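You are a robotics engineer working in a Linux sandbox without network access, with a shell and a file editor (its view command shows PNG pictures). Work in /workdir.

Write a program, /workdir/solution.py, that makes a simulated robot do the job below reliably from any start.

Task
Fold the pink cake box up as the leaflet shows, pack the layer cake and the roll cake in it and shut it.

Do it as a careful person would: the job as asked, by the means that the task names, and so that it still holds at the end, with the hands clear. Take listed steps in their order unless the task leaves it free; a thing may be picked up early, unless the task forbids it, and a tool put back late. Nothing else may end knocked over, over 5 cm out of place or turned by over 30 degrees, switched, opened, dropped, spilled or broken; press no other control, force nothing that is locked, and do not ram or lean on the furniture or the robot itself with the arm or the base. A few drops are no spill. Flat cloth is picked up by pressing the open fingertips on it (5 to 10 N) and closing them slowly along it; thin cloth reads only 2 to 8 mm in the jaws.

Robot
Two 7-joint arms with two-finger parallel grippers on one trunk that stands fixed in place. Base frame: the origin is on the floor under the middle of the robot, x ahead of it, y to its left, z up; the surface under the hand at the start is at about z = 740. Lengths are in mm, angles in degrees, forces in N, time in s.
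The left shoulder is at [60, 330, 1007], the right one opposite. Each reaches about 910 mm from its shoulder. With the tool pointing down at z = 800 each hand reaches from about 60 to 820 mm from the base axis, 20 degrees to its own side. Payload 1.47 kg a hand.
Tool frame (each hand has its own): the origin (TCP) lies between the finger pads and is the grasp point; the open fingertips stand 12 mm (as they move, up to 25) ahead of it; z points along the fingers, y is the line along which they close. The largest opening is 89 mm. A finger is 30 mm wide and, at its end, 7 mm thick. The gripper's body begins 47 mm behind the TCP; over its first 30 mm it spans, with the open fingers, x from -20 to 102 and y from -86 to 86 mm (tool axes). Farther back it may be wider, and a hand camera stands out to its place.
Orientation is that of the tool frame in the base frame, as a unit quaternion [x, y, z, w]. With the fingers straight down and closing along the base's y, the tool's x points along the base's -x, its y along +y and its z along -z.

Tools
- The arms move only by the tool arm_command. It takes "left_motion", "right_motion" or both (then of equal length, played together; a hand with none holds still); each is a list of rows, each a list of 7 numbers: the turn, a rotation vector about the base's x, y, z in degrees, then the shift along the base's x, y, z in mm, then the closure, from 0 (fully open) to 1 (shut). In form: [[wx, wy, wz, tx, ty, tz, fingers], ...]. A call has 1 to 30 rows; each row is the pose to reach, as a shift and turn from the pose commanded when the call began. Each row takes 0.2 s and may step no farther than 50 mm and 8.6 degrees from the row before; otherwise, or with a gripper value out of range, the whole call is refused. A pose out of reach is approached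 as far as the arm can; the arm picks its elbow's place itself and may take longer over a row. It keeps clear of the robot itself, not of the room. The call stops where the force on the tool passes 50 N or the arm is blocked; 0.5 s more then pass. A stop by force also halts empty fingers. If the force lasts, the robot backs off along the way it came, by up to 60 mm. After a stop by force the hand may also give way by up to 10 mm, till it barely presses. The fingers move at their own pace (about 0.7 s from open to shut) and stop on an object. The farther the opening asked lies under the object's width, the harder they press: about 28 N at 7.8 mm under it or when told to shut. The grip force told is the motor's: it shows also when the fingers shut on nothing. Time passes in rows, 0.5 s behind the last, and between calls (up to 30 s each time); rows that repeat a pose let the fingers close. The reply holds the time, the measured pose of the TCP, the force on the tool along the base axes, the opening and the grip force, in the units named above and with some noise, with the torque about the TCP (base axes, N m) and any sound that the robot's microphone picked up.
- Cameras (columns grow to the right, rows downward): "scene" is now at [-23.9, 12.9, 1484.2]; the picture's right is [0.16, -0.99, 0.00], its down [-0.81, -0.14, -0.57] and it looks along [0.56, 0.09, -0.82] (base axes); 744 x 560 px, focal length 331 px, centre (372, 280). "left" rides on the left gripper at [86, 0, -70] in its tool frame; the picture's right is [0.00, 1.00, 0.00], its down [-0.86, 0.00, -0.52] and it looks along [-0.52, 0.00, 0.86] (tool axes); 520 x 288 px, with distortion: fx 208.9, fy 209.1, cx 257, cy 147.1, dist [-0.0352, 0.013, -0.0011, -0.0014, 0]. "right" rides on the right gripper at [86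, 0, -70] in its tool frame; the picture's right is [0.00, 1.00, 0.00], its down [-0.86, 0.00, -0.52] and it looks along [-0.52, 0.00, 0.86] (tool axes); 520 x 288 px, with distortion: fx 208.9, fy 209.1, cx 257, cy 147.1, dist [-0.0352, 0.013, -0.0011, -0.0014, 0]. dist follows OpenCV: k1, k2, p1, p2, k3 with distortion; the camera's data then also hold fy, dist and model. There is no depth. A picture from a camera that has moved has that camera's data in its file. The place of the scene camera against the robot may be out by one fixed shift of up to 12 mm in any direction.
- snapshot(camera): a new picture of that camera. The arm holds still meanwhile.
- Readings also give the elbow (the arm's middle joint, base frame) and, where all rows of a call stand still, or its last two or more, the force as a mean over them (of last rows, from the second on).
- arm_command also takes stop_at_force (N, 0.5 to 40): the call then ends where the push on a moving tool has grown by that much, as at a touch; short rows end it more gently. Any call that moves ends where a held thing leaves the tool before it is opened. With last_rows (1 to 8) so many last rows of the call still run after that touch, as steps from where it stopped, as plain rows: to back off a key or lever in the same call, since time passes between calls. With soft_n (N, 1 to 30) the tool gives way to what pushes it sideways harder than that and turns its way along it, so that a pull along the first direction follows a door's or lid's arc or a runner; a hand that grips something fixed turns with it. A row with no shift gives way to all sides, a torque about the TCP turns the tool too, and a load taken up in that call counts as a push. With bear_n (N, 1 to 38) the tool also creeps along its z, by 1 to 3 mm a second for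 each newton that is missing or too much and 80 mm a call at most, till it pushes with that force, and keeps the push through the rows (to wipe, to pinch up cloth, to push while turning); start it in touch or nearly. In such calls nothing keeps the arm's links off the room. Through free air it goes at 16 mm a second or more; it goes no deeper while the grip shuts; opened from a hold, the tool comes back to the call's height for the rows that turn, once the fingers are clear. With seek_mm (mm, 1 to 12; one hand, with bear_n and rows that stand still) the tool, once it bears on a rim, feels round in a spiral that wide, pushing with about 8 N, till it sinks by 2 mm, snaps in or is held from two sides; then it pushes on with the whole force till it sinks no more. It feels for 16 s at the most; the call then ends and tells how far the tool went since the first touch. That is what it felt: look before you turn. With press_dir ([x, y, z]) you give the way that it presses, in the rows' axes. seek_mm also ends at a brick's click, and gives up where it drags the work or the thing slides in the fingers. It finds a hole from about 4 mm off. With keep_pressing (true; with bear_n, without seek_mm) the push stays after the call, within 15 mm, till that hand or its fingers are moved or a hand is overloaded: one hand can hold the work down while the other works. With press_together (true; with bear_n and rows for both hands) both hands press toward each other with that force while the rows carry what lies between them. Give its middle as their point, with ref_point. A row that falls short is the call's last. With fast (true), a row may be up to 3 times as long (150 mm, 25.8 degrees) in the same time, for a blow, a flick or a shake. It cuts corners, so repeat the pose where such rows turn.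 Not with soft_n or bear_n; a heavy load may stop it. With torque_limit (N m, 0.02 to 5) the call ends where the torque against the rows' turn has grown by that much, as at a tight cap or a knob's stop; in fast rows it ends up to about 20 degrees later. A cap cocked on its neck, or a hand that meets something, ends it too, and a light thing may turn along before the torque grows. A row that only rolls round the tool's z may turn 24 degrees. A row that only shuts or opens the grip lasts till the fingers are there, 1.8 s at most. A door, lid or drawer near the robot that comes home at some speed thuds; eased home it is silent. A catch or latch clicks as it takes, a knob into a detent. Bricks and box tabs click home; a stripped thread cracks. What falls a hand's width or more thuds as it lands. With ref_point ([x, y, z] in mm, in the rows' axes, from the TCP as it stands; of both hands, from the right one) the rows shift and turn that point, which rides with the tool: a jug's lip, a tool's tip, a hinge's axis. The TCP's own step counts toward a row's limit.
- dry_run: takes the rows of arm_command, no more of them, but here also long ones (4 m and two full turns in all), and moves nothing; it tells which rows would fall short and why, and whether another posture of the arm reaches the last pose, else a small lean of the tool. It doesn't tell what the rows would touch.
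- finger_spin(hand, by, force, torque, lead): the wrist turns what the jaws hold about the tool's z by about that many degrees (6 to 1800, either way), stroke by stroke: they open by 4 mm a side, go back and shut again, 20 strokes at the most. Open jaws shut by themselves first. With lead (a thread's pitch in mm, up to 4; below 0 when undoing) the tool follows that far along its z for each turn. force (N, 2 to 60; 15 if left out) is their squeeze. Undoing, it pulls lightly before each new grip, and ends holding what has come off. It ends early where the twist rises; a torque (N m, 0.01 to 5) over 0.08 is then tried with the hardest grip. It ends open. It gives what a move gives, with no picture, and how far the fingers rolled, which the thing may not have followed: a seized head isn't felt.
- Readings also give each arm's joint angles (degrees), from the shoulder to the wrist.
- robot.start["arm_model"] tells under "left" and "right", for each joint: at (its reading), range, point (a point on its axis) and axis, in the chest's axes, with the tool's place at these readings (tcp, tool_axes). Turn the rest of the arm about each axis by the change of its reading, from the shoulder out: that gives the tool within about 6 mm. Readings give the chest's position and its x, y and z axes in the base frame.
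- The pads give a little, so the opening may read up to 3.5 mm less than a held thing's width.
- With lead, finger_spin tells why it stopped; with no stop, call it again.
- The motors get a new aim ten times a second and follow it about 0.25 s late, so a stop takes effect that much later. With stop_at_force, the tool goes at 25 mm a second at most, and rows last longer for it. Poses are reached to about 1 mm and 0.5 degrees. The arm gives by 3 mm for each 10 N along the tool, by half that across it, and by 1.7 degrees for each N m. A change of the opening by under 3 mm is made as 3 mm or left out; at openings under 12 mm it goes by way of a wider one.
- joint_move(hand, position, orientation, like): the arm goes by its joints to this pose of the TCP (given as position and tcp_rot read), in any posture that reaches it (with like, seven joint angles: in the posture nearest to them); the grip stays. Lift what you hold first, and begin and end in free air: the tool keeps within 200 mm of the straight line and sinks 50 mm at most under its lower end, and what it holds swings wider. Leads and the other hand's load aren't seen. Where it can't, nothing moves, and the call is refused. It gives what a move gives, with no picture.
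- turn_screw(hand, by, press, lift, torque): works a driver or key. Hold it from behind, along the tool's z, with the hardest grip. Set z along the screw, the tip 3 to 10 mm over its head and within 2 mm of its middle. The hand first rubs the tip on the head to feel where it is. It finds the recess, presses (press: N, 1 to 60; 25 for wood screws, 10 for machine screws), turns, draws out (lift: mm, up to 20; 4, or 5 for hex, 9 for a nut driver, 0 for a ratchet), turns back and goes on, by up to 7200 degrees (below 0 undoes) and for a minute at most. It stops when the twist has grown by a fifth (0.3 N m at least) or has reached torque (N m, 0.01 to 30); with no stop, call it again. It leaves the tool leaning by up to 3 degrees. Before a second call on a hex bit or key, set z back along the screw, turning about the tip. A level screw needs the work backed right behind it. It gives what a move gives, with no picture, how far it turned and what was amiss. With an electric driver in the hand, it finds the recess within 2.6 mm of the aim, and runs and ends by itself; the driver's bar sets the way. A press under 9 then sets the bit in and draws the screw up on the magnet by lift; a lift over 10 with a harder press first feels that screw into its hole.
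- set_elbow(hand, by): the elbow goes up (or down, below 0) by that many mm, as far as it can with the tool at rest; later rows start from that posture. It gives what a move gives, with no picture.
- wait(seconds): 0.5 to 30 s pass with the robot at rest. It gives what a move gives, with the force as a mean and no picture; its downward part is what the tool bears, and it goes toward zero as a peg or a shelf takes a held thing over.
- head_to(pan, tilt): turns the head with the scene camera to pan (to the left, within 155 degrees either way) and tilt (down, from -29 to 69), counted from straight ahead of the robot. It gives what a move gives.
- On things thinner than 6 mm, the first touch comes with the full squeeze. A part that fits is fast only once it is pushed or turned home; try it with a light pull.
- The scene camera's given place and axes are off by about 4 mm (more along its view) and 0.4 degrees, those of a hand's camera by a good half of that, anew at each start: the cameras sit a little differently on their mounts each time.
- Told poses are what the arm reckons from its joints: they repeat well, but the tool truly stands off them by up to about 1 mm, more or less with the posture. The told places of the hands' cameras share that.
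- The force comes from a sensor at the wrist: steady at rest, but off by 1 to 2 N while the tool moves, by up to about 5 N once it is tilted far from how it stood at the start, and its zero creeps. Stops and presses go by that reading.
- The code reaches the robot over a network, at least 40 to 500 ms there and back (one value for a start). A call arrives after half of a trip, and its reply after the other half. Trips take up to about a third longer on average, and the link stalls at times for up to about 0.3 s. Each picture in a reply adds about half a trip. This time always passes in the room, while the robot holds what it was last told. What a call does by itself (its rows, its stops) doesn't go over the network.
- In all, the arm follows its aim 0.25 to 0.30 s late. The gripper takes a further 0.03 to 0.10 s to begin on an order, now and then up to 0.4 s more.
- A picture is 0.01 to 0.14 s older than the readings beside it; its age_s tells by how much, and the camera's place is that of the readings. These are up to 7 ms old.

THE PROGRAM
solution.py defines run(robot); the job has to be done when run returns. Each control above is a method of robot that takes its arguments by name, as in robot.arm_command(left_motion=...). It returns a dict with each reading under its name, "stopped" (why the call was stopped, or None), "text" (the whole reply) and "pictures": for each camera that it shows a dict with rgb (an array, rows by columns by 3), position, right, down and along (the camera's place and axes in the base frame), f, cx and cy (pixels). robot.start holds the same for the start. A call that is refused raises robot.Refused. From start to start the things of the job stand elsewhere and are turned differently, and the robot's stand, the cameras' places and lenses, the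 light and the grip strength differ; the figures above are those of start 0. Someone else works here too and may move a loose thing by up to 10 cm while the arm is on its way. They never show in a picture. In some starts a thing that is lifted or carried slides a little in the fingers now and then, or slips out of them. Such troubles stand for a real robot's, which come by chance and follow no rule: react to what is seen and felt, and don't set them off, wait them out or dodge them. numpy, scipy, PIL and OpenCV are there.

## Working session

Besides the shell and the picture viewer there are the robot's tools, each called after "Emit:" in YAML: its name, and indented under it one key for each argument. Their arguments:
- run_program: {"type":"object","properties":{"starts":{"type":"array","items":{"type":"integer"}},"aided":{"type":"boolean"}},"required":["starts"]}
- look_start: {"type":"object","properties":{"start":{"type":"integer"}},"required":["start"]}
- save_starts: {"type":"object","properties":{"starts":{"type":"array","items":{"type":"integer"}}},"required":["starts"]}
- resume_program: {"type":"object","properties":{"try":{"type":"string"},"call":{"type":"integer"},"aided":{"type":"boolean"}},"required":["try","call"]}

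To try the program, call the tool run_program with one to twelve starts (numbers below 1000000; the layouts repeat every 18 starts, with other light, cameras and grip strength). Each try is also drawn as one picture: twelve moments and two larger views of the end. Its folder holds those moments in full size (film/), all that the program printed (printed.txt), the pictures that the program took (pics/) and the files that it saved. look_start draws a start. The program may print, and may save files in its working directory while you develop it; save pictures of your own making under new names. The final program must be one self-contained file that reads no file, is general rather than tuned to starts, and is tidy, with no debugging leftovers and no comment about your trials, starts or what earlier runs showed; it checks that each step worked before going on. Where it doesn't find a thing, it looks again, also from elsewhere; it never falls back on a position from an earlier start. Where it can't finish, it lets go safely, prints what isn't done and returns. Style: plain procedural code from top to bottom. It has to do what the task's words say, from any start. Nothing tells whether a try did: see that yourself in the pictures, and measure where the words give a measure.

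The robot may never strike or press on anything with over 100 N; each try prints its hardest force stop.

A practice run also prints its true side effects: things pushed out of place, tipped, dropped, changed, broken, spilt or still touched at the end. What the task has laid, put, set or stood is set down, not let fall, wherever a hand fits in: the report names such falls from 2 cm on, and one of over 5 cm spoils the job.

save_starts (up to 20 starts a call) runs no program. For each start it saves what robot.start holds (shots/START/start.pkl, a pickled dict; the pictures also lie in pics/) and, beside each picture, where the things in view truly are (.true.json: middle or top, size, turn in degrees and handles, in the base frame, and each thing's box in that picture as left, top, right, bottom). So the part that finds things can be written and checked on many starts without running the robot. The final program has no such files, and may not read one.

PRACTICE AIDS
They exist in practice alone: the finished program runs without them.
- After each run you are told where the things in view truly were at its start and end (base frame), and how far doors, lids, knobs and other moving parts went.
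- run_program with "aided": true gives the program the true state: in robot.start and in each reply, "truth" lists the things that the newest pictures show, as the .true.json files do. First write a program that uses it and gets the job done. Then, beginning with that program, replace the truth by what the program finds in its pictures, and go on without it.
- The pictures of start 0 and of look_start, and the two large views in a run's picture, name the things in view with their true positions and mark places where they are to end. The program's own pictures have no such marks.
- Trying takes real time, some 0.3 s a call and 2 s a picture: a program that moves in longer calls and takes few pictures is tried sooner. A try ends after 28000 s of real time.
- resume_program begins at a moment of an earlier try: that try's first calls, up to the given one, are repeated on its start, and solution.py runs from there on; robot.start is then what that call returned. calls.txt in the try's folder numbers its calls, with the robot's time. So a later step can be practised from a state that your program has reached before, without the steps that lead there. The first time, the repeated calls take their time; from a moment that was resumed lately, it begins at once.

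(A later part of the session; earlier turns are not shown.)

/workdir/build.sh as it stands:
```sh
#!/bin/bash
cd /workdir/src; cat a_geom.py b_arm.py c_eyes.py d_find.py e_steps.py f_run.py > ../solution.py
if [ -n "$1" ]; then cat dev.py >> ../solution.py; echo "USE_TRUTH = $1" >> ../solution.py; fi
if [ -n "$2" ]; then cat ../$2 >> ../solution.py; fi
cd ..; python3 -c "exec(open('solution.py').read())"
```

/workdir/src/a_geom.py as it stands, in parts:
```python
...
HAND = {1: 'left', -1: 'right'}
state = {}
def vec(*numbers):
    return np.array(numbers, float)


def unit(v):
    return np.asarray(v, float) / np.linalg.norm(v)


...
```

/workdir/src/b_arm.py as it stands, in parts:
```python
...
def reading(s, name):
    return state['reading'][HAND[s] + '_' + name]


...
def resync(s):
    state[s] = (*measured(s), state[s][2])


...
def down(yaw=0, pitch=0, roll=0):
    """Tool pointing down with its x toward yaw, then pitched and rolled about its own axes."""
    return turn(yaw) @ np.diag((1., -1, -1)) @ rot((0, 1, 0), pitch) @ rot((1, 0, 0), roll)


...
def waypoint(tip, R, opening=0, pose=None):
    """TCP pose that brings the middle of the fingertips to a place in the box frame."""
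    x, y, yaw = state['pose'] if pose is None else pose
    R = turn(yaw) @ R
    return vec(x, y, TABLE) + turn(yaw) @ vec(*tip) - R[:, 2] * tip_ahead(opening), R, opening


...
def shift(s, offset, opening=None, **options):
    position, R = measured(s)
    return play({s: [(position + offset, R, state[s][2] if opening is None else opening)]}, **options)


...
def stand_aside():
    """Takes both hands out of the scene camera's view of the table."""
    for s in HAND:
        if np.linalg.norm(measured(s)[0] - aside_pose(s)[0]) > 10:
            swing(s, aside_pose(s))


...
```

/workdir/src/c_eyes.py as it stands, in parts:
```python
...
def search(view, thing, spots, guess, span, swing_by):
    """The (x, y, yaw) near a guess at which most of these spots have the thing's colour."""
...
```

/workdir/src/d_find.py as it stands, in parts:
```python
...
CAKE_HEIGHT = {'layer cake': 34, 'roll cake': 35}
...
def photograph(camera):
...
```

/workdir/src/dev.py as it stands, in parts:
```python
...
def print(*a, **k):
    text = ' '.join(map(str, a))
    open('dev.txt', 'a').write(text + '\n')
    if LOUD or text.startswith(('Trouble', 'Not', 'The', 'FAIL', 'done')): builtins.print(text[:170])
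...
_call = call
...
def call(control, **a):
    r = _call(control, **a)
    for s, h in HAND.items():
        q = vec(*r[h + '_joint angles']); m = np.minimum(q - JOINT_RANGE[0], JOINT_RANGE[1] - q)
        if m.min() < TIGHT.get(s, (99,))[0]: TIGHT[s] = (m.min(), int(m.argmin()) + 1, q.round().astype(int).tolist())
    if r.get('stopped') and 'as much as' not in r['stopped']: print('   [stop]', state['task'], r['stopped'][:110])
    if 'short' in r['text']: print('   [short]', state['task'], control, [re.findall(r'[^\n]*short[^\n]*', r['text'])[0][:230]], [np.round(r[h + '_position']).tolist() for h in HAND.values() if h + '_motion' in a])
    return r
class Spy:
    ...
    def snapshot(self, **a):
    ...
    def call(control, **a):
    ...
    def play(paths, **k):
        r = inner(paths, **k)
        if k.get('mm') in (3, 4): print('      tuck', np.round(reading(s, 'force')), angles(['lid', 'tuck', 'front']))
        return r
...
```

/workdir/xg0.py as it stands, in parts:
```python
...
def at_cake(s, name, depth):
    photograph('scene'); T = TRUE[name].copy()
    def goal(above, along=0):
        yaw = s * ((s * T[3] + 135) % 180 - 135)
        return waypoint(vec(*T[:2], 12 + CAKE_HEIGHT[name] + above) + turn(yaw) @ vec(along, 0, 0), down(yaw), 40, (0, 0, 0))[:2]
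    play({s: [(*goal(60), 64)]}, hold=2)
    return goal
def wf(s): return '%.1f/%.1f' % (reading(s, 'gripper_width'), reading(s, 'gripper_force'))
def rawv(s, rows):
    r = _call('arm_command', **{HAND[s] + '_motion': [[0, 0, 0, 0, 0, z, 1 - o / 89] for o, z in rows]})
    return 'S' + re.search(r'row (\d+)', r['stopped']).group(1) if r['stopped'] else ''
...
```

```bash
cd /workdir && cat > xs.py <<'EOF'
exec(open('/workdir/xg0.py').read())
def poll(s, t0, until):
    out = []
    while True:
        r = state['robot'].dry_run(**{HAND[s] + '_motion': [[0, 0, 0, 0, 0, 0, 0.5]]})
        if HAND[s] + '_gripper_width' not in r:
            r = state['robot'].robot.snapshot(camera='right')
        out.append((r['time_s'] - t0, r[HAND[s] + '_gripper_width'], r[HAND[s] + '_gripper_force']))
        if out[-1][0] > until or len(out) > 45: return out
def pack_and_shut():
  r = state['robot'].dry_run(left_motion=[[0, 0, 0, 0, 0, 0, 0.5]]); builtins.print(list(r.keys()))
  for s, name, depth, w in ((1, 'layer cake', 25, 33), (-1, 'roll cake', 23, 38)):
    goal = at_cake(s, name, depth); p, R = goal(-depth); play({s: [(p, R, 64)]}, hold=2, mm=25)
    for n in range(7):
        play({s: [(p + (0, 0, 2), R, 46)]}, hold=2)
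        t0 = state['reading']['time_s']
        rawv(s, [(w, -2)]); resync(s)
        first = (state['reading']['time_s'] - t0, reading(s, 'gripper_width'), reading(s, 'gripper_force'))
        print(name[:5], ' '.join('%.2f:%.1f/%.1f' % x for x in [first] + poll(s, t0, 2.2)))
    rawv(s, [(56, 0)]); resync(s); shift(s, vec(0, 0, 80), 56)
  stand_aside(); call('head_to', pan=150, tilt=-20); photograph('scene'); photograph('left'); photograph('right')
EOF
./build.sh False xs.py
```

```text
(no output)
```

Emit:
run_program:
  starts: [11,1]
  aided: true

```text
start 11: the program crashed; ended at 16 s after 11 calls; force stops 0; side effects: layer cake is still touched; picture: runs/123_start11/film.png
truly, at the start (base frame, mm): pink cake box middle [448.0, -61.0, 741.0], turned -58.0 degrees; layer cake middle [550.0, 293.0, 769.0], turned 99.0 degrees; pink cake box inside top [451.0, -59.0, 742.0], turned -58.0 degrees; roll cake middle [561.0, -373.0, 769.0], turned 14.0 degrees; pink cake box left back ear middle [461.0, 91.0, 741.0], turned to 0.0 degrees (shut 90.0, open 0.0); pink cake box left lid wing middle [548.0, 131.0, 741.0], turned to 0.0 degrees (shut 90.0, open 0.0); pink cake box left outer wall middle [382.0, 45.0, 741.0], turned to 0.0 degrees (shut 90.0, open 0.0); pink cake box right front ear middle [435.0, -212.0, 741.0], turned to -0.0 degrees (shut 90.0, open 0.0); pink cake box left wall top middle [365.0, 72.0, 741.0], turned to 0.0 degrees (shut 90.0, open 0.0); pink cake box back wall middle [526.0, -12.0, 741.0], turned to -0.0 degrees (shut 90.0, open 0.0); pink cake box left inner wall middle [349.0, 98.0, 741.0], turned to 0.0 degrees (shut 90.0, open 0.0); pink cake box lid middle [604.0, 37.0, 741.0], turned to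 0.0 degrees (shut 90.0, open 0.0); pink cake box right inner wall middle [547.0, -219.0, 741.0], turned to 0.0 degrees (shut 90.0, open 0.0); pink cake box right wall top middle [530.0, -193.0, 741.0], turned to 0.0 degrees (shut 90.0, open 0.0); pink cake box right outer wall middle [514.0, -167.0, 741.0], turned to 0.0 degrees (shut 90.0, open 0.0); red work board middle [561.0, -373.0, 746.0], turned 14.0 degrees
truly, at the end (base frame, mm): pink cake box middle [448.0, -61.0, 741.0], turned -58.0 degrees; layer cake middle [550.0, 293.0, 769.0], turned 99.0 degrees; pink cake box inside top [451.0, -59.0, 742.0], turned -58.0 degrees; roll cake middle [561.0, -373.0, 769.0], turned 14.0 degrees; black work board middle [550.0, 293.0, 746.0], turned 99.0 degrees; pink cake box left lid wing middle [548.0, 131.0, 741.0], turned to 0.0 degrees (shut 90.0, open 0.0); pink cake box left back ear middle [461.0, 91.0, 741.0], turned to 0.0 degrees (shut 90.0, open 0.0); pink cake box tuck flap middle [679.0, 83.0, 741.0], turned to -0.0 degrees (shut 90.0, open 0.0); pink cake box lid middle [604.0, 37.0, 741.0], turned to 0.0 degrees (shut 90.0, open 0.0); pink cake box left inner wall middle [349.0, 98.0, 741.0], turned to 0.0 degrees (shut 90.0, open 0.0); pink cake box left wall top middle [365.0, 72.0, 741.0], turned to 0.0 degrees (shut 90.0, open 0.0); pink cake box left outer wall middle [382.0, 45.0, 741.0], turned to 0.0 degrees (shut 90.0, open 0.0); pink cake box back wall middle [526.0, -12.0, 741.0], turned to -0.0 degrees (shut 90.0, open 0.0); red work board middle [561.0, -373.0, 746.0], turned 14.0 degrees; pink cake box right front ear middle [435.0, -212.0, 741.0], turned to -0.0 degrees (shut 90.0, open 0.0); pink cake box right lid wing middle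 [664.0, -55.0, 741.0], turned to 0.0 degrees (shut 90.0, open 0.0)
truly, parts that move: pink cake box left back ear turns from 90 (shut) to 0 (open) degrees: 0 at the start, 0 to 0 on the way, 0 at the end; pink cake box left lid wing turns from 90 (shut) to 0 (open) degrees: 0 at the start, 0 to 0 on the way, 0 at the end; pink cake box left outer wall turns from 90 (shut) to 0 (open) degrees: 0 at the start, 0 to 0 on the way, 0 at the end; pink cake box right front ear turns from 90 (shut) to 0 (open) degrees: -0 at the start, -0 to -0 on the way, -0 at the end; pink cake box left wall top turns from 90 (shut) to 0 (open) degrees: 0 at the start, 0 to 0 on the way, 0 at the end; pink cake box back wall turns from 90 (shut) to 0 (open) degrees: -0 at the start, -0 to -0 on the way, -0 at the end; pink cake box left inner wall turns from 90 (shut) to 0 (open) degrees: 0 at the start, 0 to 0 on the way, 0 at the end; pink cake box lid turns from 90 (shut) to 0 (open) degrees: 0 at the start, 0 to 0 on the way, 0 at the end
['stopped', 'text', 'every row is in reach', 'truth', 'pictures']
Traceback (most recent call last):
  File "solution.py", line 1287, in run
    _dev_run(robot)
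    ~~~~~~~~^^^^^^^
  File "solution.py", line 1198, in run
    def run(robot): _run(Spy(robot))
                    ~~~~^^^^^^^^^^^^
  File "solution.py", line 1150, in run
    pack_and_shut()
    ~~~~~~~~~~~~~^^
  File "solution.py", line 1309, in pack_and_shut
    print(name[:5], ' '.join('%.2f:%.1f/%.1f' % x for x in [first] + poll(s, t0, 2.2)))
                                                                     ~~~~^^^^^^^^^^^^
  File "solution.py", line 1298, in poll
    out.append((r['time_s'] - t0, r[HAND[s] + '_gripper_width'], r[HAND[s] + '_gripper_force']))
                ~^^^^^^^^^^
KeyError: 'time_s'

start 1: the program crashed; ended at 18 s after 11 calls; force stops 0; side effects: layer cake is still touched; picture: runs/123_start1/film.png
truly, at the start (base frame, mm): pink cake box middle [550.0, -13.0, 741.0], turned -92.0 degrees; layer cake middle [731.0, 365.0, 769.0], turned -19.0 degrees; pink cake box inside top [554.0, -13.0, 742.0], turned -92.0 degrees; roll cake middle [679.0, -310.0, 769.0], turned -159.0 degrees
truly, at the end (base frame, mm): pink cake box middle [550.0, -13.0, 741.0], turned -92.0 degrees; layer cake middle [732.0, 366.0, 769.0], turned -19.0 degrees; pink cake box inside top [554.0, -13.0, 742.0], turned -92.0 degrees; roll cake middle [679.0, -310.0, 769.0], turned -159.0 degrees; black work board middle [731.0, 365.0, 746.0], turned -19.0 degrees; pink cake box left inner wall middle [557.0, 174.0, 741.0], turned to 0.0 degrees (shut 90.0, open 0.0); pink cake box left back ear middle [646.0, 105.0, 741.0], turned to 0.0 degrees (shut 90.0, open 0.0); pink cake box left lid wing middle [740.0, 89.0, 741.0], turned to 0.0 degrees (shut 90.0, open 0.0); pink cake box left wall top middle [556.0, 143.0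, 741.0], turned to 0.0 degrees (shut 90.0, open 0.0); pink cake box left outer wall middle [555.0, 112.0, 741.0], turned to 0.0 degrees (shut 90.0, open 0.0); pink cake box left front ear middle [464.0, 112.0, 741.0], turned to -0.0 degrees (shut 90.0, open 0.0); pink cake box lid middle [734.0, -20.0, 741.0], turned to 0.0 degrees (shut 90.0, open 0.0); pink cake box back wall middle [642.0, -16.0, 741.0], turned to -0.0 degrees (shut 90.0, open 0.0); pink cake box tuck flap middle [822.0, -24.0, 741.0], turned to -0.0 degrees (shut 90.0, open 0.0); pink cake box right inner wall middle [542.0, -200.0, 741.0], turned to 0.0 degrees (shut 90.0, open 0.0); green work board middle [715.0, 265.0, 381.0], turned -90.0 degrees
truly, parts that move: pink cake box left front ear turns from 90 (shut) to 0 (open) degrees: -0 at the start, -0 to -0 on the way, -0 at the end; pink cake box left inner wall turns from 90 (shut) to 0 (open) degrees: 0 at the start, 0 to 0 on the way, 0 at the end; pink cake box right inner wall turns from 90 (shut) to 0 (open) degrees: 0 at the start, 0 to 0 on the way, 0 at the end; pink cake box right front ear turns from 90 (shut) to 0 (open) degrees: -0 at the start, -0 to -0 on the way, -0 at the end; pink cake box right wall top turns from 90 (shut) to 0 (open) degrees: 0 at the start, 0 to 0 on the way, 0 at the end; pink cake box left back ear turns from 90 (shut) to 0 (open) degrees: 0 at the start, 0 to 0 on the way, 0 at the end; pink cake box left lid wing turns from 90 (shut) to 0 (open) degrees: 0 at the start, 0 to 0 on the way, 0 at the end; pink cake box left wall top turns from 90 (shut) to 0 (open) degrees: 0 at the start, 0 to 0 on the way, 0 at the end
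['stopped', 'text', 'every row is in reach', 'truth', 'pictures']
Traceback (most recent call last):
  File "solution.py", line 1287, in run
    _dev_run(robot)
    ~~~~~~~~^^^^^^^
  File "solution.py", line 1198, in run
    def run(robot): _run(Spy(robot))
                    ~~~~^^^^^^^^^^^^
  File "solution.py", line 1150, in run
    pack_and_shut()
    ~~~~~~~~~~~~~^^
  File "solution.py", line 1309, in pack_and_shut
    print(name[:5], ' '.join('%.2f:%.1f/%.1f' % x for x in [first] + poll(s, t0, 2.2)))
                                                                     ~~~~^^^^^^^^^^^^
  File "solution.py", line 1298, in poll
    out.append((r['time_s'] - t0, r[HAND[s] + '_gripper_width'], r[HAND[s] + '_gripper_force']))
                ~^^^^^^^^^^
KeyError: 'time_s'
```

```bash
cd /workdir && python3 - <<'EOF'
s = open('xs.py').read()
a = s.index("        r = state['robot'].dry_run(**"); b = s.index("        out.append((r['time_s']")
s = s[:a] + "        r = state['robot'].robot.snapshot(camera='right')\n" + s[b:]
s = s.replace("  r = state['robot'].dry_run(left_motion=[[0, 0, 0, 0, 0, 0, 0.5]]); builtins.print(list(r.keys()))\n", "")
s = s.replace("len(out) > 45", "len(out) > 24")
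open('xs.py', 'w').write(s)
EOF
./build.sh False xs.py
```

```text
(no output)
```

Emit:
run_program:
  starts: [11,1]
  aided: true

```text
start 11: the program crashed; ended at 15 s after 9 calls; force stops 0; side effects: layer cake is still touched; picture: runs/124_start11/film.png
truly, at the start (base frame, mm): pink cake box middle [448.0, -61.0, 741.0], turned -58.0 degrees; layer cake middle [550.0, 293.0, 769.0], turned 99.0 degrees; pink cake box inside top [451.0, -59.0, 742.0], turned -58.0 degrees; roll cake middle [561.0, -373.0, 769.0], turned 14.0 degrees; pink cake box left back ear middle [461.0, 91.0, 741.0], turned to 0.0 degrees (shut 90.0, open 0.0); pink cake box left lid wing middle [548.0, 131.0, 741.0], turned to 0.0 degrees (shut 90.0, open 0.0); pink cake box left outer wall middle [382.0, 45.0, 741.0], turned to 0.0 degrees (shut 90.0, open 0.0); pink cake box right front ear middle [435.0, -212.0, 741.0], turned to -0.0 degrees (shut 90.0, open 0.0); pink cake box left wall top middle [365.0, 72.0, 741.0], turned to 0.0 degrees (shut 90.0, open 0.0); pink cake box back wall middle [526.0, -12.0, 741.0], turned to -0.0 degrees (shut 90.0, open 0.0); pink cake box left inner wall middle [349.0, 98.0, 741.0], turned to 0.0 degrees (shut 90.0, open 0.0); pink cake box lid middle [604.0, 37.0, 741.0], turned to 0.0 degrees (shut 90.0, open 0.0); pink cake box right inner wall middle [547.0, -219.0, 741.0], turned to 0.0 degrees (shut 90.0, open 0.0); pink cake box right wall top middle [530.0, -193.0, 741.0], turned to 0.0 degrees (shut 90.0, open 0.0); pink cake box right outer wall middle [514.0, -167.0, 741.0], turned to 0.0 degrees (shut 90.0, open 0.0); red work board middle [561.0, -373.0, 746.0], turned 14.0 degrees
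truly, at the end (base frame, mm): pink cake box middle [448.0, -61.0, 741.0], turned -58.0 degrees; layer cake middle [550.0, 293.0, 769.0], turned 99.0 degrees; pink cake box inside top [451.0, -59.0, 742.0], turned -58.0 degrees; roll cake middle [561.0, -373.0, 769.0], turned 14.0 degrees; black work board middle [550.0, 293.0, 746.0], turned 99.0 degrees; pink cake box left lid wing middle [548.0, 131.0, 741.0], turned to 0.0 degrees (shut 90.0, open 0.0); pink cake box left back ear middle [461.0, 91.0, 741.0], turned to 0.0 degrees (shut 90.0, open 0.0); pink cake box tuck flap middle [679.0, 83.0, 741.0], turned to -0.0 degrees (shut 90.0, open 0.0); pink cake box lid middle [604.0, 37.0, 741.0], turned to 0.0 degrees (shut 90.0, open 0.0); pink cake box left inner wall middle [349.0, 98.0, 741.0], turned to 0.0 degrees (shut 90.0, open 0.0); pink cake box left wall top middle [365.0, 72.0, 741.0], turned to 0.0 degrees (shut 90.0, open 0.0); pink cake box left outer wall middle [382.0, 45.0, 741.0], turned to 0.0 degrees (shut 90.0, open 0.0); pink cake box back wall middle [526.0, -12.0, 741.0], turned to -0.0 degrees (shut 90.0, open 0.0); red work board middle [561.0, -373.0, 746.0], turned 14.0 degrees; pink cake box right front ear middle [435.0, -212.0, 741.0], turned to -0.0 degrees (shut 90.0, open 0.0); pink cake box right lid wing middle [664.0, -55.0, 741.0], turned to 0.0 degrees (shut 90.0, open 0.0)
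truly, parts that move: pink cake box left back ear turns from 90 (shut) to 0 (open) degrees: 0 at the start, 0 to 0 on the way, 0 at the end; pink cake box left lid wing turns from 90 (shut) to 0 (open) degrees: 0 at the start, 0 to 0 on the way, 0 at the end; pink cake box left outer wall turns from 90 (shut) to 0 (open) degrees: 0 at the start, 0 to 0 on the way, 0 at the end; pink cake box right front ear turns from 90 (shut) to 0 (open) degrees: -0 at the start, -0 to -0 on the way, -0 at the end; pink cake box left wall top turns from 90 (shut) to 0 (open) degrees: 0 at the start, 0 to 0 on the way, 0 at the end; pink cake box back wall turns from 90 (shut) to 0 (open) degrees: -0 at the start, -0 to -0 on the way, -0 at the end; pink cake box left inner wall turns from 90 (shut) to 0 (open) degrees: 0 at the start, 0 to 0 on the way, 0 at the end; pink cake box lid turns from 90 (shut) to 0 (open) degrees: 0 at the start, 0 to 0 on the way, 0 at the end
Traceback (most recent call last):
  File "solution.py", line 1287, in run
    _dev_run(robot)
    ~~~~~~~~^^^^^^^
  File "solution.py", line 1198, in run
    def run(robot): _run(Spy(robot))
                    ~~~~^^^^^^^^^^^^
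  File "solution.py", line 1150, in run
    pack_and_shut()
    ~~~~~~~~~~~~~^^
  File "solution.py", line 1306, in pack_and_shut
    print(name[:5], ' '.join('%.2f:%.1f/%.1f' % x for x in [first] + poll(s, t0, 2.2)))
                                                                     ~~~~^^^^^^^^^^^^
  File "solution.py", line 1296, in poll
    out.append((r['time_s'] - t0, r[HAND[s] + '_gripper_width'], r[HAND[s] + '_gripper_force']))
                ~^^^^^^^^^^
KeyError: 'time_s'

start 1: the program crashed; ended at 18 s after 9 calls; force stops 0; side effects: layer cake is still touched; picture: runs/124_start1/film.png
truly, at the start (base frame, mm): pink cake box middle [550.0, -13.0, 741.0], turned -92.0 degrees; layer cake middle [731.0, 365.0, 769.0], turned -19.0 degrees; pink cake box inside top [554.0, -13.0, 742.0], turned -92.0 degrees; roll cake middle [679.0, -310.0, 769.0], turned -159.0 degrees
truly, at the end (base frame, mm): pink cake box middle [550.0, -13.0, 741.0], turned -92.0 degrees; layer cake middle [732.0, 365.0, 769.0], turned -19.0 degrees; pink cake box inside top [554.0, -13.0, 742.0], turned -92.0 degrees; roll cake middle [679.0, -310.0, 769.0], turned -159.0 degrees; black work board middle [731.0, 365.0, 746.0], turned -19.0 degrees; pink cake box left inner wall middle [557.0, 174.0, 741.0], turned to 0.0 degrees (shut 90.0, open 0.0); pink cake box left back ear middle [646.0, 105.0, 741.0], turned to 0.0 degrees (shut 90.0, open 0.0); pink cake box left lid wing middle [740.0, 89.0, 741.0], turned to 0.0 degrees (shut 90.0, open 0.0); pink cake box left wall top middle [556.0, 143.0, 741.0], turned to 0.0 degrees (shut 90.0, open 0.0); pink cake box left outer wall middle [555.0, 112.0, 741.0], turned to 0.0 degrees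 (shut 90.0, open 0.0); pink cake box left front ear middle [464.0, 112.0, 741.0], turned to -0.0 degrees (shut 90.0, open 0.0); pink cake box lid middle [734.0, -20.0, 741.0], turned to 0.0 degrees (shut 90.0, open 0.0); pink cake box back wall middle [642.0, -16.0, 741.0], turned to -0.0 degrees (shut 90.0, open 0.0); pink cake box tuck flap middle [822.0, -24.0, 741.0], turned to -0.0 degrees (shut 90.0, open 0.0); pink cake box right inner wall middle [542.0, -200.0, 741.0], turned to 0.0 degrees (shut 90.0, open 0.0); green work board middle [715.0, 265.0, 381.0], turned -90.0 degrees
truly, parts that move: pink cake box left front ear turns from 90 (shut) to 0 (open) degrees: -0 at the start, -0 to -0 on the way, -0 at the end; pink cake box left inner wall turns from 90 (shut) to 0 (open) degrees: 0 at the start, 0 to 0 on the way, 0 at the end; pink cake box right inner wall turns from 90 (shut) to 0 (open) degrees: 0 at the start, 0 to 0 on the way, 0 at the end; pink cake box right front ear turns from 90 (shut) to 0 (open) degrees: -0 at the start, -0 to -0 on the way, -0 at the end; pink cake box right wall top turns from 90 (shut) to 0 (open) degrees: 0 at the start, 0 to 0 on the way, 0 at the end; pink cake box left back ear turns from 90 (shut) to 0 (open) degrees: 0 at the start, 0 to 0 on the way, 0 at the end; pink cake box left lid wing turns from 90 (shut) to 0 (open) degrees: 0 at the start, 0 to 0 on the way, 0 at the end; pink cake box left wall top turns from 90 (shut) to 0 (open) degrees: 0 at the start, 0 to 0 on the way, 0 at the end
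Traceback (most recent call last):
  File "solution.py", line 1287, in run
    _dev_run(robot)
    ~~~~~~~~^^^^^^^
  File "solution.py", line 1198, in run
    def run(robot): _run(Spy(robot))
                    ~~~~^^^^^^^^^^^^
  File "solution.py", line 1150, in run
    pack_and_shut()
    ~~~~~~~~~~~~~^^
  File "solution.py", line 1306, in pack_and_shut
    print(name[:5], ' '.join('%.2f:%.1f/%.1f' % x for x in [first] + poll(s, t0, 2.2)))
                                                                     ~~~~^^^^^^^^^^^^
  File "solution.py", line 1296, in poll
    out.append((r['time_s'] - t0, r[HAND[s] + '_gripper_width'], r[HAND[s] + '_gripper_force']))
                ~^^^^^^^^^^
KeyError: 'time_s'
```

```bash
cd /workdir && cat > xs.py <<'EOF'
exec(open('/workdir/xg0.py').read())
print = builtins.print
def cake_true(name):
    t = state['reading']['truth']; t = t.get('things', t) if isinstance(t, dict) else t
    return next(x for x in t if x['name'] == name)
def pack_and_shut():
  for s, name, depth, lo, hi, per in ((1, 'layer cake', 27, 32.6, 37.6, 1), (-1, 'roll cake', 23, 32.6, 37.6, 2)):
    goal = at_cake(s, name, depth); out = []
    for n in range(8):
        call('wait', seconds=0.5); c = cake_true(name); yaw = s * ((s * c['yaw'] + 135) % 180 - 135)
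        p, R, _ = waypoint(vec(*c['centre'][:2], 12 + CAKE_HEIGHT[name] - depth), down(yaw), 40, (0, 0, 0))
        play({s: [(p, R, 50)]}, hold=2, mm=25)
        d = R[:, 0] * (12 if n % 2 else -12); rows = []
        for i in range(30):
            z = np.interp(i, (1, 5, 22, 26), (0, 20, 20, 0)); f = np.interp(i, (6, 20), (0, 1))
            o = 50 if i >= 28 else (lo, hi)[(i // per) % 2] if i else lo
            rows.append([0, 0, 0, d[0] * f, d[1] * f, z, 1 - o / 89])
        t0 = state['reading']['time_s']
        r = _call('arm_command', **{HAND[s] + '_motion': rows}); dt = r['time_s'] - t0
        S = 'S' + re.search(r'row (\d+)', r['stopped']).group(1) if r['stopped'] else ''
        moved = (vec(*cake_true(name)['centre']) - c['centre']) @ unit(d)
        resync(s)
        if S: play({s: [(p, R, reading(s, 'gripper_width'))]}, mm=10)
        rawv(s, [(50, 0)]); resync(s); state[s] = (*state[s][:2], 50)
        rawv(s, [(39.6, 0)]); pr = wf(s); rawv(s, [(50, 0)]); resync(s); state[s] = (*state[s][:2], 50)
        out.append('%s(%.1fs %.0f %s)' % (S, dt, moved, pr))
    print(name[:5], ' '.join(out))
    shift(s, vec(0, 0, 80), 56)
  stand_aside(); call('head_to', pan=150, tilt=-20); photograph('scene'); photograph('left'); photograph('right')
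EOF
./build.sh False xs.py
```

```text
(no output)
```

Emit:
run_program:
  starts: [11,6,4]
  aided: true

```text
start 11: the program ran to its end; ended at 256 s after 115 calls; force stops 0; side effects: none; picture: runs/125_start11/film.png
truly, at the start (base frame, mm): pink cake box middle [448.0, -61.0, 741.0], turned -58.0 degrees; layer cake middle [550.0, 293.0, 769.0], turned 99.0 degrees; pink cake box inside top [451.0, -59.0, 742.0], turned -58.0 degrees; roll cake middle [561.0, -373.0, 769.0], turned 14.0 degrees; pink cake box left back ear middle [461.0, 91.0, 741.0], turned to 0.0 degrees (shut 90.0, open 0.0); pink cake box left lid wing middle [548.0, 131.0, 741.0], turned to 0.0 degrees (shut 90.0, open 0.0); pink cake box left outer wall middle [382.0, 45.0, 741.0], turned to 0.0 degrees (shut 90.0, open 0.0); pink cake box right front ear middle [435.0, -212.0, 741.0], turned to -0.0 degrees (shut 90.0, open 0.0); pink cake box left wall top middle [365.0, 72.0, 741.0], turned to 0.0 degrees (shut 90.0, open 0.0); pink cake box back wall middle [526.0, -12.0, 741.0], turned to -0.0 degrees (shut 90.0, open 0.0); pink cake box left inner wall middle [349.0, 98.0, 741.0], turned to 0.0 degrees (shut 90.0, open 0.0); pink cake box lid middle [604.0, 37.0, 741.0], turned to 0.0 degrees (shut 90.0, open 0.0); pink cake box right inner wall middle [547.0, -219.0, 741.0], turned to 0.0 degrees (shut 90.0, open 0.0); pink cake box right wall top middle [530.0, -193.0, 741.0], turned to 0.0 degrees (shut 90.0, open 0.0); pink cake box right outer wall middle [514.0, -167.0, 741.0], turned to 0.0 degrees (shut 90.0, open 0.0); red work board middle [561.0, -373.0, 746.0], turned 14.0 degrees
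truly, at the end (base frame, mm): pink cake box middle [448.0, -61.0, 741.0], turned -58.0 degrees; pink cake box right front ear middle [435.0, -212.0, 741.0], turned to -0.0 degrees (shut 90.0, open 0.0); pink cake box front wall middle [369.0, -109.0, 741.0], turned to 0.0 degrees (shut 90.0, open 0.0); pink cake box left inner wall middle [349.0, 98.0, 741.0], turned to 0.0 degrees (shut 90.0, open 0.0)
truly, parts that move: pink cake box left back ear turns from 90 (shut) to 0 (open) degrees: 0 at the start, 0 to 0 on the way, 0 at the end; pink cake box left lid wing turns from 90 (shut) to 0 (open) degrees: 0 at the start, 0 to 0 on the way, 0 at the end; pink cake box left outer wall turns from 90 (shut) to 0 (open) degrees: 0 at the start, 0 to 0 on the way, 0 at the end; pink cake box right front ear turns from 90 (shut) to 0 (open) degrees: -0 at the start, -0 to -0 on the way, -0 at the end; pink cake box left wall top turns from 90 (shut) to 0 (open) degrees: 0 at the start, 0 to 0 on the way, 0 at the end; pink cake box back wall turns from 90 (shut) to 0 (open) degrees: -0 at the start, -0 to -0 on the way, -0 at the end; pink cake box left inner wall turns from 90 (shut) to 0 (open) degrees: 0 at the start, 0 to 0 on the way, 0 at the end; pink cake box lid turns from 90 (shut) to 0 (open) degrees: 0 at the start, 0 to 0 on the way, 0 at the end
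layer (11.2s 2 39.8/0.0) (10.8s 1 39.4/0.4) (11.4s 1 39.8/0.5) (11.2s 1 40.2/0.1) (10.9s 2 39.4/0.5) (9.6s 1 40.2/0.6) (10.4s 2 39.8/0.0) (9.9s 1 39.4/0.7)
roll  (7.2s -2 37.8/1.1) (7.4s 1 40.2/0.2) (7.8s -1 39.8/0.5) (8.2s 1 40.2/1.0) (8.7s -1 39.8/0.2) (7.9s 1 40.2/0.0) (7.8s -2 39.8/1.0) (8.0s 1 40.2/0.1)
The box is folded, packed and shut.
done layer [278.5 245.7 -23. ] roll  [ -60.2 -330.3   72. ]

start 6: the program ran to its end; ended at 306 s after 115 calls; force stops 0; side effects: layer cake broken; roll cake broken; picture: runs/125_start6/film.png
truly, at the start (base frame, mm): pink cake box middle [547.0, 90.0, 741.0], turned -106.0 degrees; layer cake middle [638.0, 435.0, 769.0], turned -50.0 degrees; pink cake box inside top [550.0, 88.0, 742.0], turned -106.0 degrees; roll cake middle [618.0, -220.0, 769.0], turned -93.0 degrees; pink cake box right inner wall middle [495.0, -90.0, 741.0], turned to 0.0 degrees (shut 90.0, open 0.0); pink cake box right wall top middle [503.0, -61.0, 741.0], turned to 0.0 degrees (shut 90.0, open 0.0); pink cake box left front ear middle [493.0, 232.0, 741.0], turned to -0.0 degrees (shut 90.0, open 0.0); pink cake box right outer wall middle [512.0, -31.0, 741.0], turned to 0.0 degrees (shut 90.0, open 0.0); pink cake box right front ear middle [425.0, -2.0, 741.0], turned to -0.0 degrees (shut 90.0, open 0.0); pink cake box left inner wall middle [598.0, 269.0, 741.0], turned to 0.0 degrees (shut 90.0, open 0.0); pink cake box left wall top middle [590.0, 240.0, 741.0], turned to 0.0 degrees (shut 90.0, open 0.0); pink cake box left outer wall middle [581.0, 210.0, 741.0], turned to 0.0 degrees (shut 90.0, open 0.0); red work board middle [618.0, -220.0, 746.0], turned -93.0 degrees; pink cake box right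 back ear middle [600.0, -53.0, 741.0], turned to 0.0 degrees (shut 90.0, open 0.0); black work board middle [638.0, 435.0, 746.0], turned -50.0 degrees; pink cake box front wall middle [458.0, 115.0, 741.0], turned to 0.0 degrees (shut 90.0, open 0.0)
truly, at the end (base frame, mm): 
truly, parts that move: pink cake box right inner wall turns from 90 (shut) to 0 (open) degrees: 0 at the start, 0 to 0 on the way, 0 at the end; pink cake box right wall top turns from 90 (shut) to 0 (open) degrees: 0 at the start, 0 to 0 on the way, 0 at the end; pink cake box left front ear turns from 90 (shut) to 0 (open) degrees: -0 at the start, -0 to -0 on the way, -0 at the end; pink cake box right outer wall turns from 90 (shut) to 0 (open) degrees: 0 at the start, 0 to 0 on the way, 0 at the end; pink cake box right front ear turns from 90 (shut) to 0 (open) degrees: -0 at the start, -0 to -0 on the way, -0 at the end; pink cake box left inner wall turns from 90 (shut) to 0 (open) degrees: 0 at the start, 0 to 0 on the way, 0 at the end; pink cake box left wall top turns from 90 (shut) to 0 (open) degrees: 0 at the start, 0 to 0 on the way, 0 at the end; pink cake box left outer wall turns from 90 (shut) to 0 (open) degrees: 0 at the start, 0 to 0 on the way, 0 at the end
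layer (12.6s 1 39.4/0.1) (11.5s 2 39.4/0.1) (12.4s 1 39.4/0.4) (12.4s 2 39.4/0.2) (12.0s 0 39.4/0.3) (12.2s 1 40.1/0.1) (12.1s -1 39.4/1.1) (13.0s 2 39.4/0.2)
roll  (9.5s 0 39.4/0.0) (9.3s 0 39.1/0.0) (8.9s -1 40.1/0.0) (9.0s 0 39.4/0.0) (9.1s 0 39.4/0.0) (8.4s 0 39.4/0.1) (9.1s 0 39.1/0.1) (8.6s 1 40.1/0.0)
The box is folded, packed and shut.
done layer [ -3.6 353.7  56. ] roll  [ 154.1 -276.2   13. ]

start 4: the program ran to its end; ended at 305 s after 115 calls; force stops 0; side effects: none; picture: runs/125_start4/film.png
truly, at the start (base frame, mm): pink cake box middle [562.0, -28.0, 741.0], turned -108.0 degrees; layer cake middle [671.0, 388.0, 769.0], turned -150.0 degrees; pink cake box inside top [566.0, -29.0, 742.0], turned -108.0 degrees; roll cake middle [711.0, -298.0, 769.0], turned -155.0 degrees; pink cake box left front ear middle [513.0, 116.0, 741.0], turned to -0.0 degrees (shut 90.0, open 0.0); pink cake box front wall middle [474.0, 1.0, 741.0], turned to 0.0 degrees (shut 90.0, open 0.0); pink cake box left outer wall middle [601.0, 91.0, 741.0], turned to 0.0 degrees (shut 90.0, open 0.0); pink cake box left wall top middle [610.0, 121.0, 741.0], turned to 0.0 degrees (shut 90.0, open 0.0); pink cake box left inner wall middle [620.0, 150.0, 741.0], turned to 0.0 degrees (shut 90.0, open 0.0); pink cake box right front ear middle [438.0, -115.0, 741.0], turned to -0.0 degrees (shut 90.0, open 0.0); pink cake box left back ear middle [686.0, 60.0, 741.0], turned to 0.0 degrees (shut 90.0, open 0.0); pink cake box back wall middle [650.0, -57.0, 741.0], turned to -0.0 degrees (shut 90.0, open 0.0); pink cake box right outer wall middle [523.0, -147.0, 741.0], turned to 0.0 degrees (shut 90.0, open 0.0); pink cake box right wall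 top middle [513.0, -176.0, 741.0], turned to 0.0 degrees (shut 90.0, open 0.0); black work board middle [671.0, 388.0, 746.0], turned -150.0 degrees
truly, at the end (base frame, mm): pink cake box right front ear middle [438.0, -115.0, 741.0], turned to -0.0 degrees (shut 90.0, open 0.0)
truly, parts that move: pink cake box left front ear turns from 90 (shut) to 0 (open) degrees: -0 at the start, -0 to -0 on the way, -0 at the end; pink cake box front wall turns from 90 (shut) to 0 (open) degrees: 0 at the start, 0 to 0 on the way, 0 at the end; pink cake box left outer wall turns from 90 (shut) to 0 (open) degrees: 0 at the start, 0 to 0 on the way, 0 at the end; pink cake box left wall top turns from 90 (shut) to 0 (open) degrees: 0 at the start, 0 to 0 on the way, 0 at the end; pink cake box left inner wall turns from 90 (shut) to 0 (open) degrees: 0 at the start, 0 to 0 on the way, 0 at the end; pink cake box right front ear turns from 90 (shut) to 0 (open) degrees: -0 at the start, -0 to -0 on the way, -0 at the end; pink cake box left back ear turns from 90 (shut) to 0 (open) degrees: 0 at the start, 0 to 0 on the way, 0 at the end; pink cake box back wall turns from 90 (shut) to 0 (open) degrees: -0 at the start, -0 to -0 on the way, -0 at the end
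layer (12.5s 2 39.4/0.2) (11.8s 2 39.4/0.1) (11.6s 4 40.1/0.1) (10.8s 2 40.1/0.1) (12.4s 1 39.4/0.5) (10.1s 2 39.4/0.5) (11.3s 0 39.4/0.1) (11.7s 1 39.4/0.5)
roll  (9.5s -2 40.1/0.1) (9.4s 3 39.1/0.6) (8.5s -2 39.4/0.1) (9.4s 1 39.4/0.6) (9.3s -3 38.4/1.6) (7.7s 3 39.4/0.7) (9.0s -3 39.4/0.7) (8.5s 2 38.1/1.5)
The box is folded, packed and shut.
done layer [-24.2 430.6 -42. ] roll  [ 237.9 -198.2  -47. ]
```

```bash
cd /workdir && cat > xs.py <<'EOF'
exec(open('/workdir/xg0.py').read())
def cake_true(name):
    t = state['reading']['truth']; t = t.get('things', t) if isinstance(t, dict) else t
    return next(x for x in t if x['name'] == name)
def pack_and_shut():
  for s, name, depth in ((1, 'layer cake', 27), (-1, 'roll cake', 23)):
    goal = at_cake(s, name, depth); out = []; w0 = 42
    p, R = goal(-depth); play({s: [(p, R, 64)]}, hold=2, mm=25)
    for n in range(24):
        frm = (2, 5, 8, 12, 16, 22, 30, 44)[(n * 3 if s > 0 else n * 5 + 3) % 8]
        rawv(s, [(w0 + frm, 0)]); rawv(s, [(w0 + frm, 0)])
        t0 = state['reading']['time_s']; w = w0 - 8
        S = rawv(s, [(w, 0)]); dt = state['reading']['time_s'] - t0; a = (reading(s, 'gripper_width') - w, reading(s, 'gripper_force'))
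        call('wait', seconds=1.5); F = np.mean([call('wait', seconds=0.5)[HAND[s] + '_gripper_force'] for _ in range(3)])
        est = reading(s, 'gripper_width') + F / 0.7
        out.append('%d%s(%.1fs %.1f/%.1f>%.1f/%.1f)' % (frm, S, dt, *a, reading(s, 'gripper_width') - w, F))
        if est < w0 - 2.5: w0 = round(est + 0.5); out[-1] += 'D'
        if w0 < 30: break
    print(name[:5], ' '.join(out))
    rawv(s, [(56, 0)]); resync(s); shift(s, vec(0, 0, 80), 56)
  stand_aside(); call('head_to', pan=150, tilt=-20); photograph('scene'); photograph('left'); photograph('right')
EOF
./build.sh False xs.py
```

```text
(no output)
```

Emit:
run_program:
  starts: [11,4,12]
  aided: true

```text
start 11: the program ran to its end; ended at 309 s after 247 calls; force stops 0; side effects: layer cake broken; roll cake broken; picture: runs/126_start11/film.png
truly, at the start (base frame, mm): pink cake box middle [448.0, -61.0, 741.0], turned -58.0 degrees; layer cake middle [550.0, 293.0, 769.0], turned 99.0 degrees; pink cake box inside top [451.0, -59.0, 742.0], turned -58.0 degrees; roll cake middle [561.0, -373.0, 769.0], turned 14.0 degrees; pink cake box left back ear middle [461.0, 91.0, 741.0], turned to 0.0 degrees (shut 90.0, open 0.0); pink cake box left lid wing middle [548.0, 131.0, 741.0], turned to 0.0 degrees (shut 90.0, open 0.0); pink cake box left outer wall middle [382.0, 45.0, 741.0], turned to 0.0 degrees (shut 90.0, open 0.0); pink cake box right front ear middle [435.0, -212.0, 741.0], turned to -0.0 degrees (shut 90.0, open 0.0); pink cake box left wall top middle [365.0, 72.0, 741.0], turned to 0.0 degrees (shut 90.0, open 0.0); pink cake box back wall middle [526.0, -12.0, 741.0], turned to -0.0 degrees (shut 90.0, open 0.0); pink cake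 box left inner wall middle [349.0, 98.0, 741.0], turned to 0.0 degrees (shut 90.0, open 0.0); pink cake box lid middle [604.0, 37.0, 741.0], turned to 0.0 degrees (shut 90.0, open 0.0); pink cake box right inner wall middle [547.0, -219.0, 741.0], turned to 0.0 degrees (shut 90.0, open 0.0); pink cake box right wall top middle [530.0, -193.0, 741.0], turned to 0.0 degrees (shut 90.0, open 0.0); pink cake box right outer wall middle [514.0, -167.0, 741.0], turned to 0.0 degrees (shut 90.0, open 0.0); red work board middle [561.0, -373.0, 746.0], turned 14.0 degrees
truly, at the end (base frame, mm): pink cake box middle [448.0, -61.0, 741.0], turned -58.0 degrees; pink cake box right front ear middle [435.0, -212.0, 741.0], turned to -0.0 degrees (shut 90.0, open 0.0); pink cake box front wall middle [369.0, -109.0, 741.0], turned to 0.0 degrees (shut 90.0, open 0.0); pink cake box left inner wall middle [349.0, 98.0, 741.0], turned to 0.0 degrees (shut 90.0, open 0.0)
truly, parts that move: pink cake box left back ear turns from 90 (shut) to 0 (open) degrees: 0 at the start, 0 to 0 on the way, 0 at the end; pink cake box left lid wing turns from 90 (shut) to 0 (open) degrees: 0 at the start, 0 to 0 on the way, 0 at the end; pink cake box left outer wall turns from 90 (shut) to 0 (open) degrees: 0 at the start, 0 to 0 on the way, 0 at the end; pink cake box right front ear turns from 90 (shut) to 0 (open) degrees: -0 at the start, -0 to -0 on the way, -0 at the end; pink cake box left wall top turns from 90 (shut) to 0 (open) degrees: 0 at the start, 0 to 0 on the way, 0 at the end; pink cake box back wall turns from 90 (shut) to 0 (open) degrees: -0 at the start, -0 to -0 on the way, -0 at the end; pink cake box left inner wall turns from 90 (shut) to 0 (open) degrees: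 0 at the start, 0 to 0 on the way, 0 at the end; pink cake box lid turns from 90 (shut) to 0 (open) degrees: 0 at the start, 0 to 0 on the way, 0 at the end
The box is folded, packed and shut.
done layer [273.2 246.7 -23. ] roll  [ -67.  -326.1   72. ]

start 4: the program ran to its end; ended at 547 s after 359 calls; force stops 0; side effects: layer cake broken; roll cake broken; picture: runs/126_start4/film.png
truly, at the start (base frame, mm): pink cake box middle [562.0, -28.0, 741.0], turned -108.0 degrees; layer cake middle [671.0, 388.0, 769.0], turned -150.0 degrees; pink cake box inside top [566.0, -29.0, 742.0], turned -108.0 degrees; roll cake middle [711.0, -298.0, 769.0], turned -155.0 degrees; pink cake box left front ear middle [513.0, 116.0, 741.0], turned to -0.0 degrees (shut 90.0, open 0.0); pink cake box front wall middle [474.0, 1.0, 741.0], turned to 0.0 degrees (shut 90.0, open 0.0); pink cake box left outer wall middle [601.0, 91.0, 741.0], turned to 0.0 degrees (shut 90.0, open 0.0); pink cake box left wall top middle [610.0, 121.0, 741.0], turned to 0.0 degrees (shut 90.0, open 0.0); pink cake box left inner wall middle [620.0, 150.0, 741.0], turned to 0.0 degrees (shut 90.0, open 0.0); pink cake box right front ear middle [438.0, -115.0, 741.0], turned to -0.0 degrees (shut 90.0, open 0.0); pink cake box left back ear middle [686.0, 60.0, 741.0], turned to 0.0 degrees (shut 90.0, open 0.0); pink cake box back wall middle [650.0, -57.0, 741.0], turned to -0.0 degrees (shut 90.0, open 0.0); pink cake box right outer wall middle [523.0, -147.0, 741.0], turned to 0.0 degrees (shut 90.0, open 0.0); pink cake box right wall top middle [513.0, -176.0, 741.0], turned to 0.0 degrees (shut 90.0, open 0.0); black work board middle [671.0, 388.0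, 746.0], turned -150.0 degrees
truly, at the end (base frame, mm): pink cake box right front ear middle [438.0, -115.0, 741.0], turned to -0.0 degrees (shut 90.0, open 0.0)
truly, parts that move: pink cake box left front ear turns from 90 (shut) to 0 (open) degrees: -0 at the start, -0 to -0 on the way, -0 at the end; pink cake box front wall turns from 90 (shut) to 0 (open) degrees: 0 at the start, 0 to 0 on the way, 0 at the end; pink cake box left outer wall turns from 90 (shut) to 0 (open) degrees: 0 at the start, 0 to 0 on the way, 0 at the end; pink cake box left wall top turns from 90 (shut) to 0 (open) degrees: 0 at the start, 0 to 0 on the way, 0 at the end; pink cake box left inner wall turns from 90 (shut) to 0 (open) degrees: 0 at the start, 0 to 0 on the way, 0 at the end; pink cake box right front ear turns from 90 (shut) to 0 (open) degrees: -0 at the start, -0 to -0 on the way, -0 at the end; pink cake box left back ear turns from 90 (shut) to 0 (open) degrees: 0 at the start, 0 to 0 on the way, 0 at the end; pink cake box back wall turns from 90 (shut) to 0 (open) degrees: -0 at the start, -0 to -0 on the way, -0 at the end
The box is folded, packed and shut.
done layer [-24.2 430.6 -42. ] roll  [ 226.7 -209.2  -47. ]

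start 12: the program ran to its end; ended at 489 s after 359 calls; force stops 0; side effects: layer cake broken; roll cake broken; picture: runs/126_start12/film.png
truly, at the start (base frame, mm): pink cake box middle [494.0, 118.0, 741.0], turned -109.0 degrees; layer cake middle [633.0, 423.0, 769.0], turned -23.0 degrees; pink cake box inside top [498.0, 117.0, 742.0], turned -109.0 degrees; roll cake middle [572.0, -272.0, 769.0], turned -15.0 degrees; pink cake box right inner wall middle [434.0, -59.0, 741.0], turned to 0.0 degrees (shut 90.0, open 0.0); pink cake box left front ear middle [446.0, 262.0, 741.0], turned to -0.0 degrees (shut 90.0, open 0.0); pink cake box right wall top middle [444.0, -30.0, 741.0], turned to 0.0 degrees (shut 90.0, open 0.0); pink cake box right outer wall middle [454.0, 0.0, 741.0], turned to 0.0 degrees (shut 90.0, open 0.0); pink cake box left inner wall middle [554.0, 295.0, 741.0], turned to 0.0 degrees (shut 90.0, open 0.0); pink cake box left wall top middle [544.0, 266.0, 741.0], turned to 0.0 degrees (shut 90.0, open 0.0); pink cake box right back ear middle [542.0, -26.0, 741.0], turned to 0.0 degrees (shut 90.0, open 0.0); pink cake box left outer wall middle [534.0, 237.0, 741.0], turned to 0.0 degrees (shut 90.0, open 0.0); red work board middle [572.0, -272.0, 746.0], turned -15.0 degrees; pink cake box right front ear middle [369.0, 32.0, 741.0], turned to -0.0 degrees (shut 90.0, open 0.0); pink cake box front wall middle [407.0, 147.0, 741.0], turned to 0.0 degrees (shut 90.0, open 0.0); pink cake box right lid wing middle [636.0, -45.0, 741.0], turned to 0.0 degrees (shut 90.0, open 0.0)
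truly, at the end (base frame, mm): pink cake box middle [494.0, 118.0, 741.0], turned -109.0 degrees; pink cake box left front ear middle [446.0, 262.0, 741.0], turned to -0.0 degrees (shut 90.0, open 0.0); pink cake box front wall middle [407.0, 147.0, 741.0], turned to 0.0 degrees (shut 90.0, open 0.0)
truly, parts that move: pink cake box right inner wall turns from 90 (shut) to 0 (open) degrees: 0 at the start, 0 to 0 on the way, 0 at the end; pink cake box left front ear turns from 90 (shut) to 0 (open) degrees: -0 at the start, -0 to -0 on the way, -0 at the end; pink cake box right wall top turns from 90 (shut) to 0 (open) degrees: 0 at the start, 0 to 0 on the way, 0 at the end; pink cake box right outer wall turns from 90 (shut) to 0 (open) degrees: 0 at the start, 0 to 0 on the way, 0 at the end; pink cake box left inner wall turns from 90 (shut) to 0 (open) degrees: 0 at the start, 0 to 0 on the way, 0 at the end; pink cake box left wall top turns from 90 (shut) to 0 (open) degrees: 0 at the start, 0 to 0 on the way, 0 at the end; pink cake box right back ear turns from 90 (shut) to 0 (open) degrees: 0 at the start, 0 to 0 on the way, 0 at the end; pink cake box left outer wall turns from 90 (shut) to 0 (open) degrees: 0 at the start, 0 to 0 on the way, 0 at the end
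The box is folded, packed and shut.
done layer [ 32.5 332.7  86. ] roll  [ 202.6 -342.7  -86. ]
```

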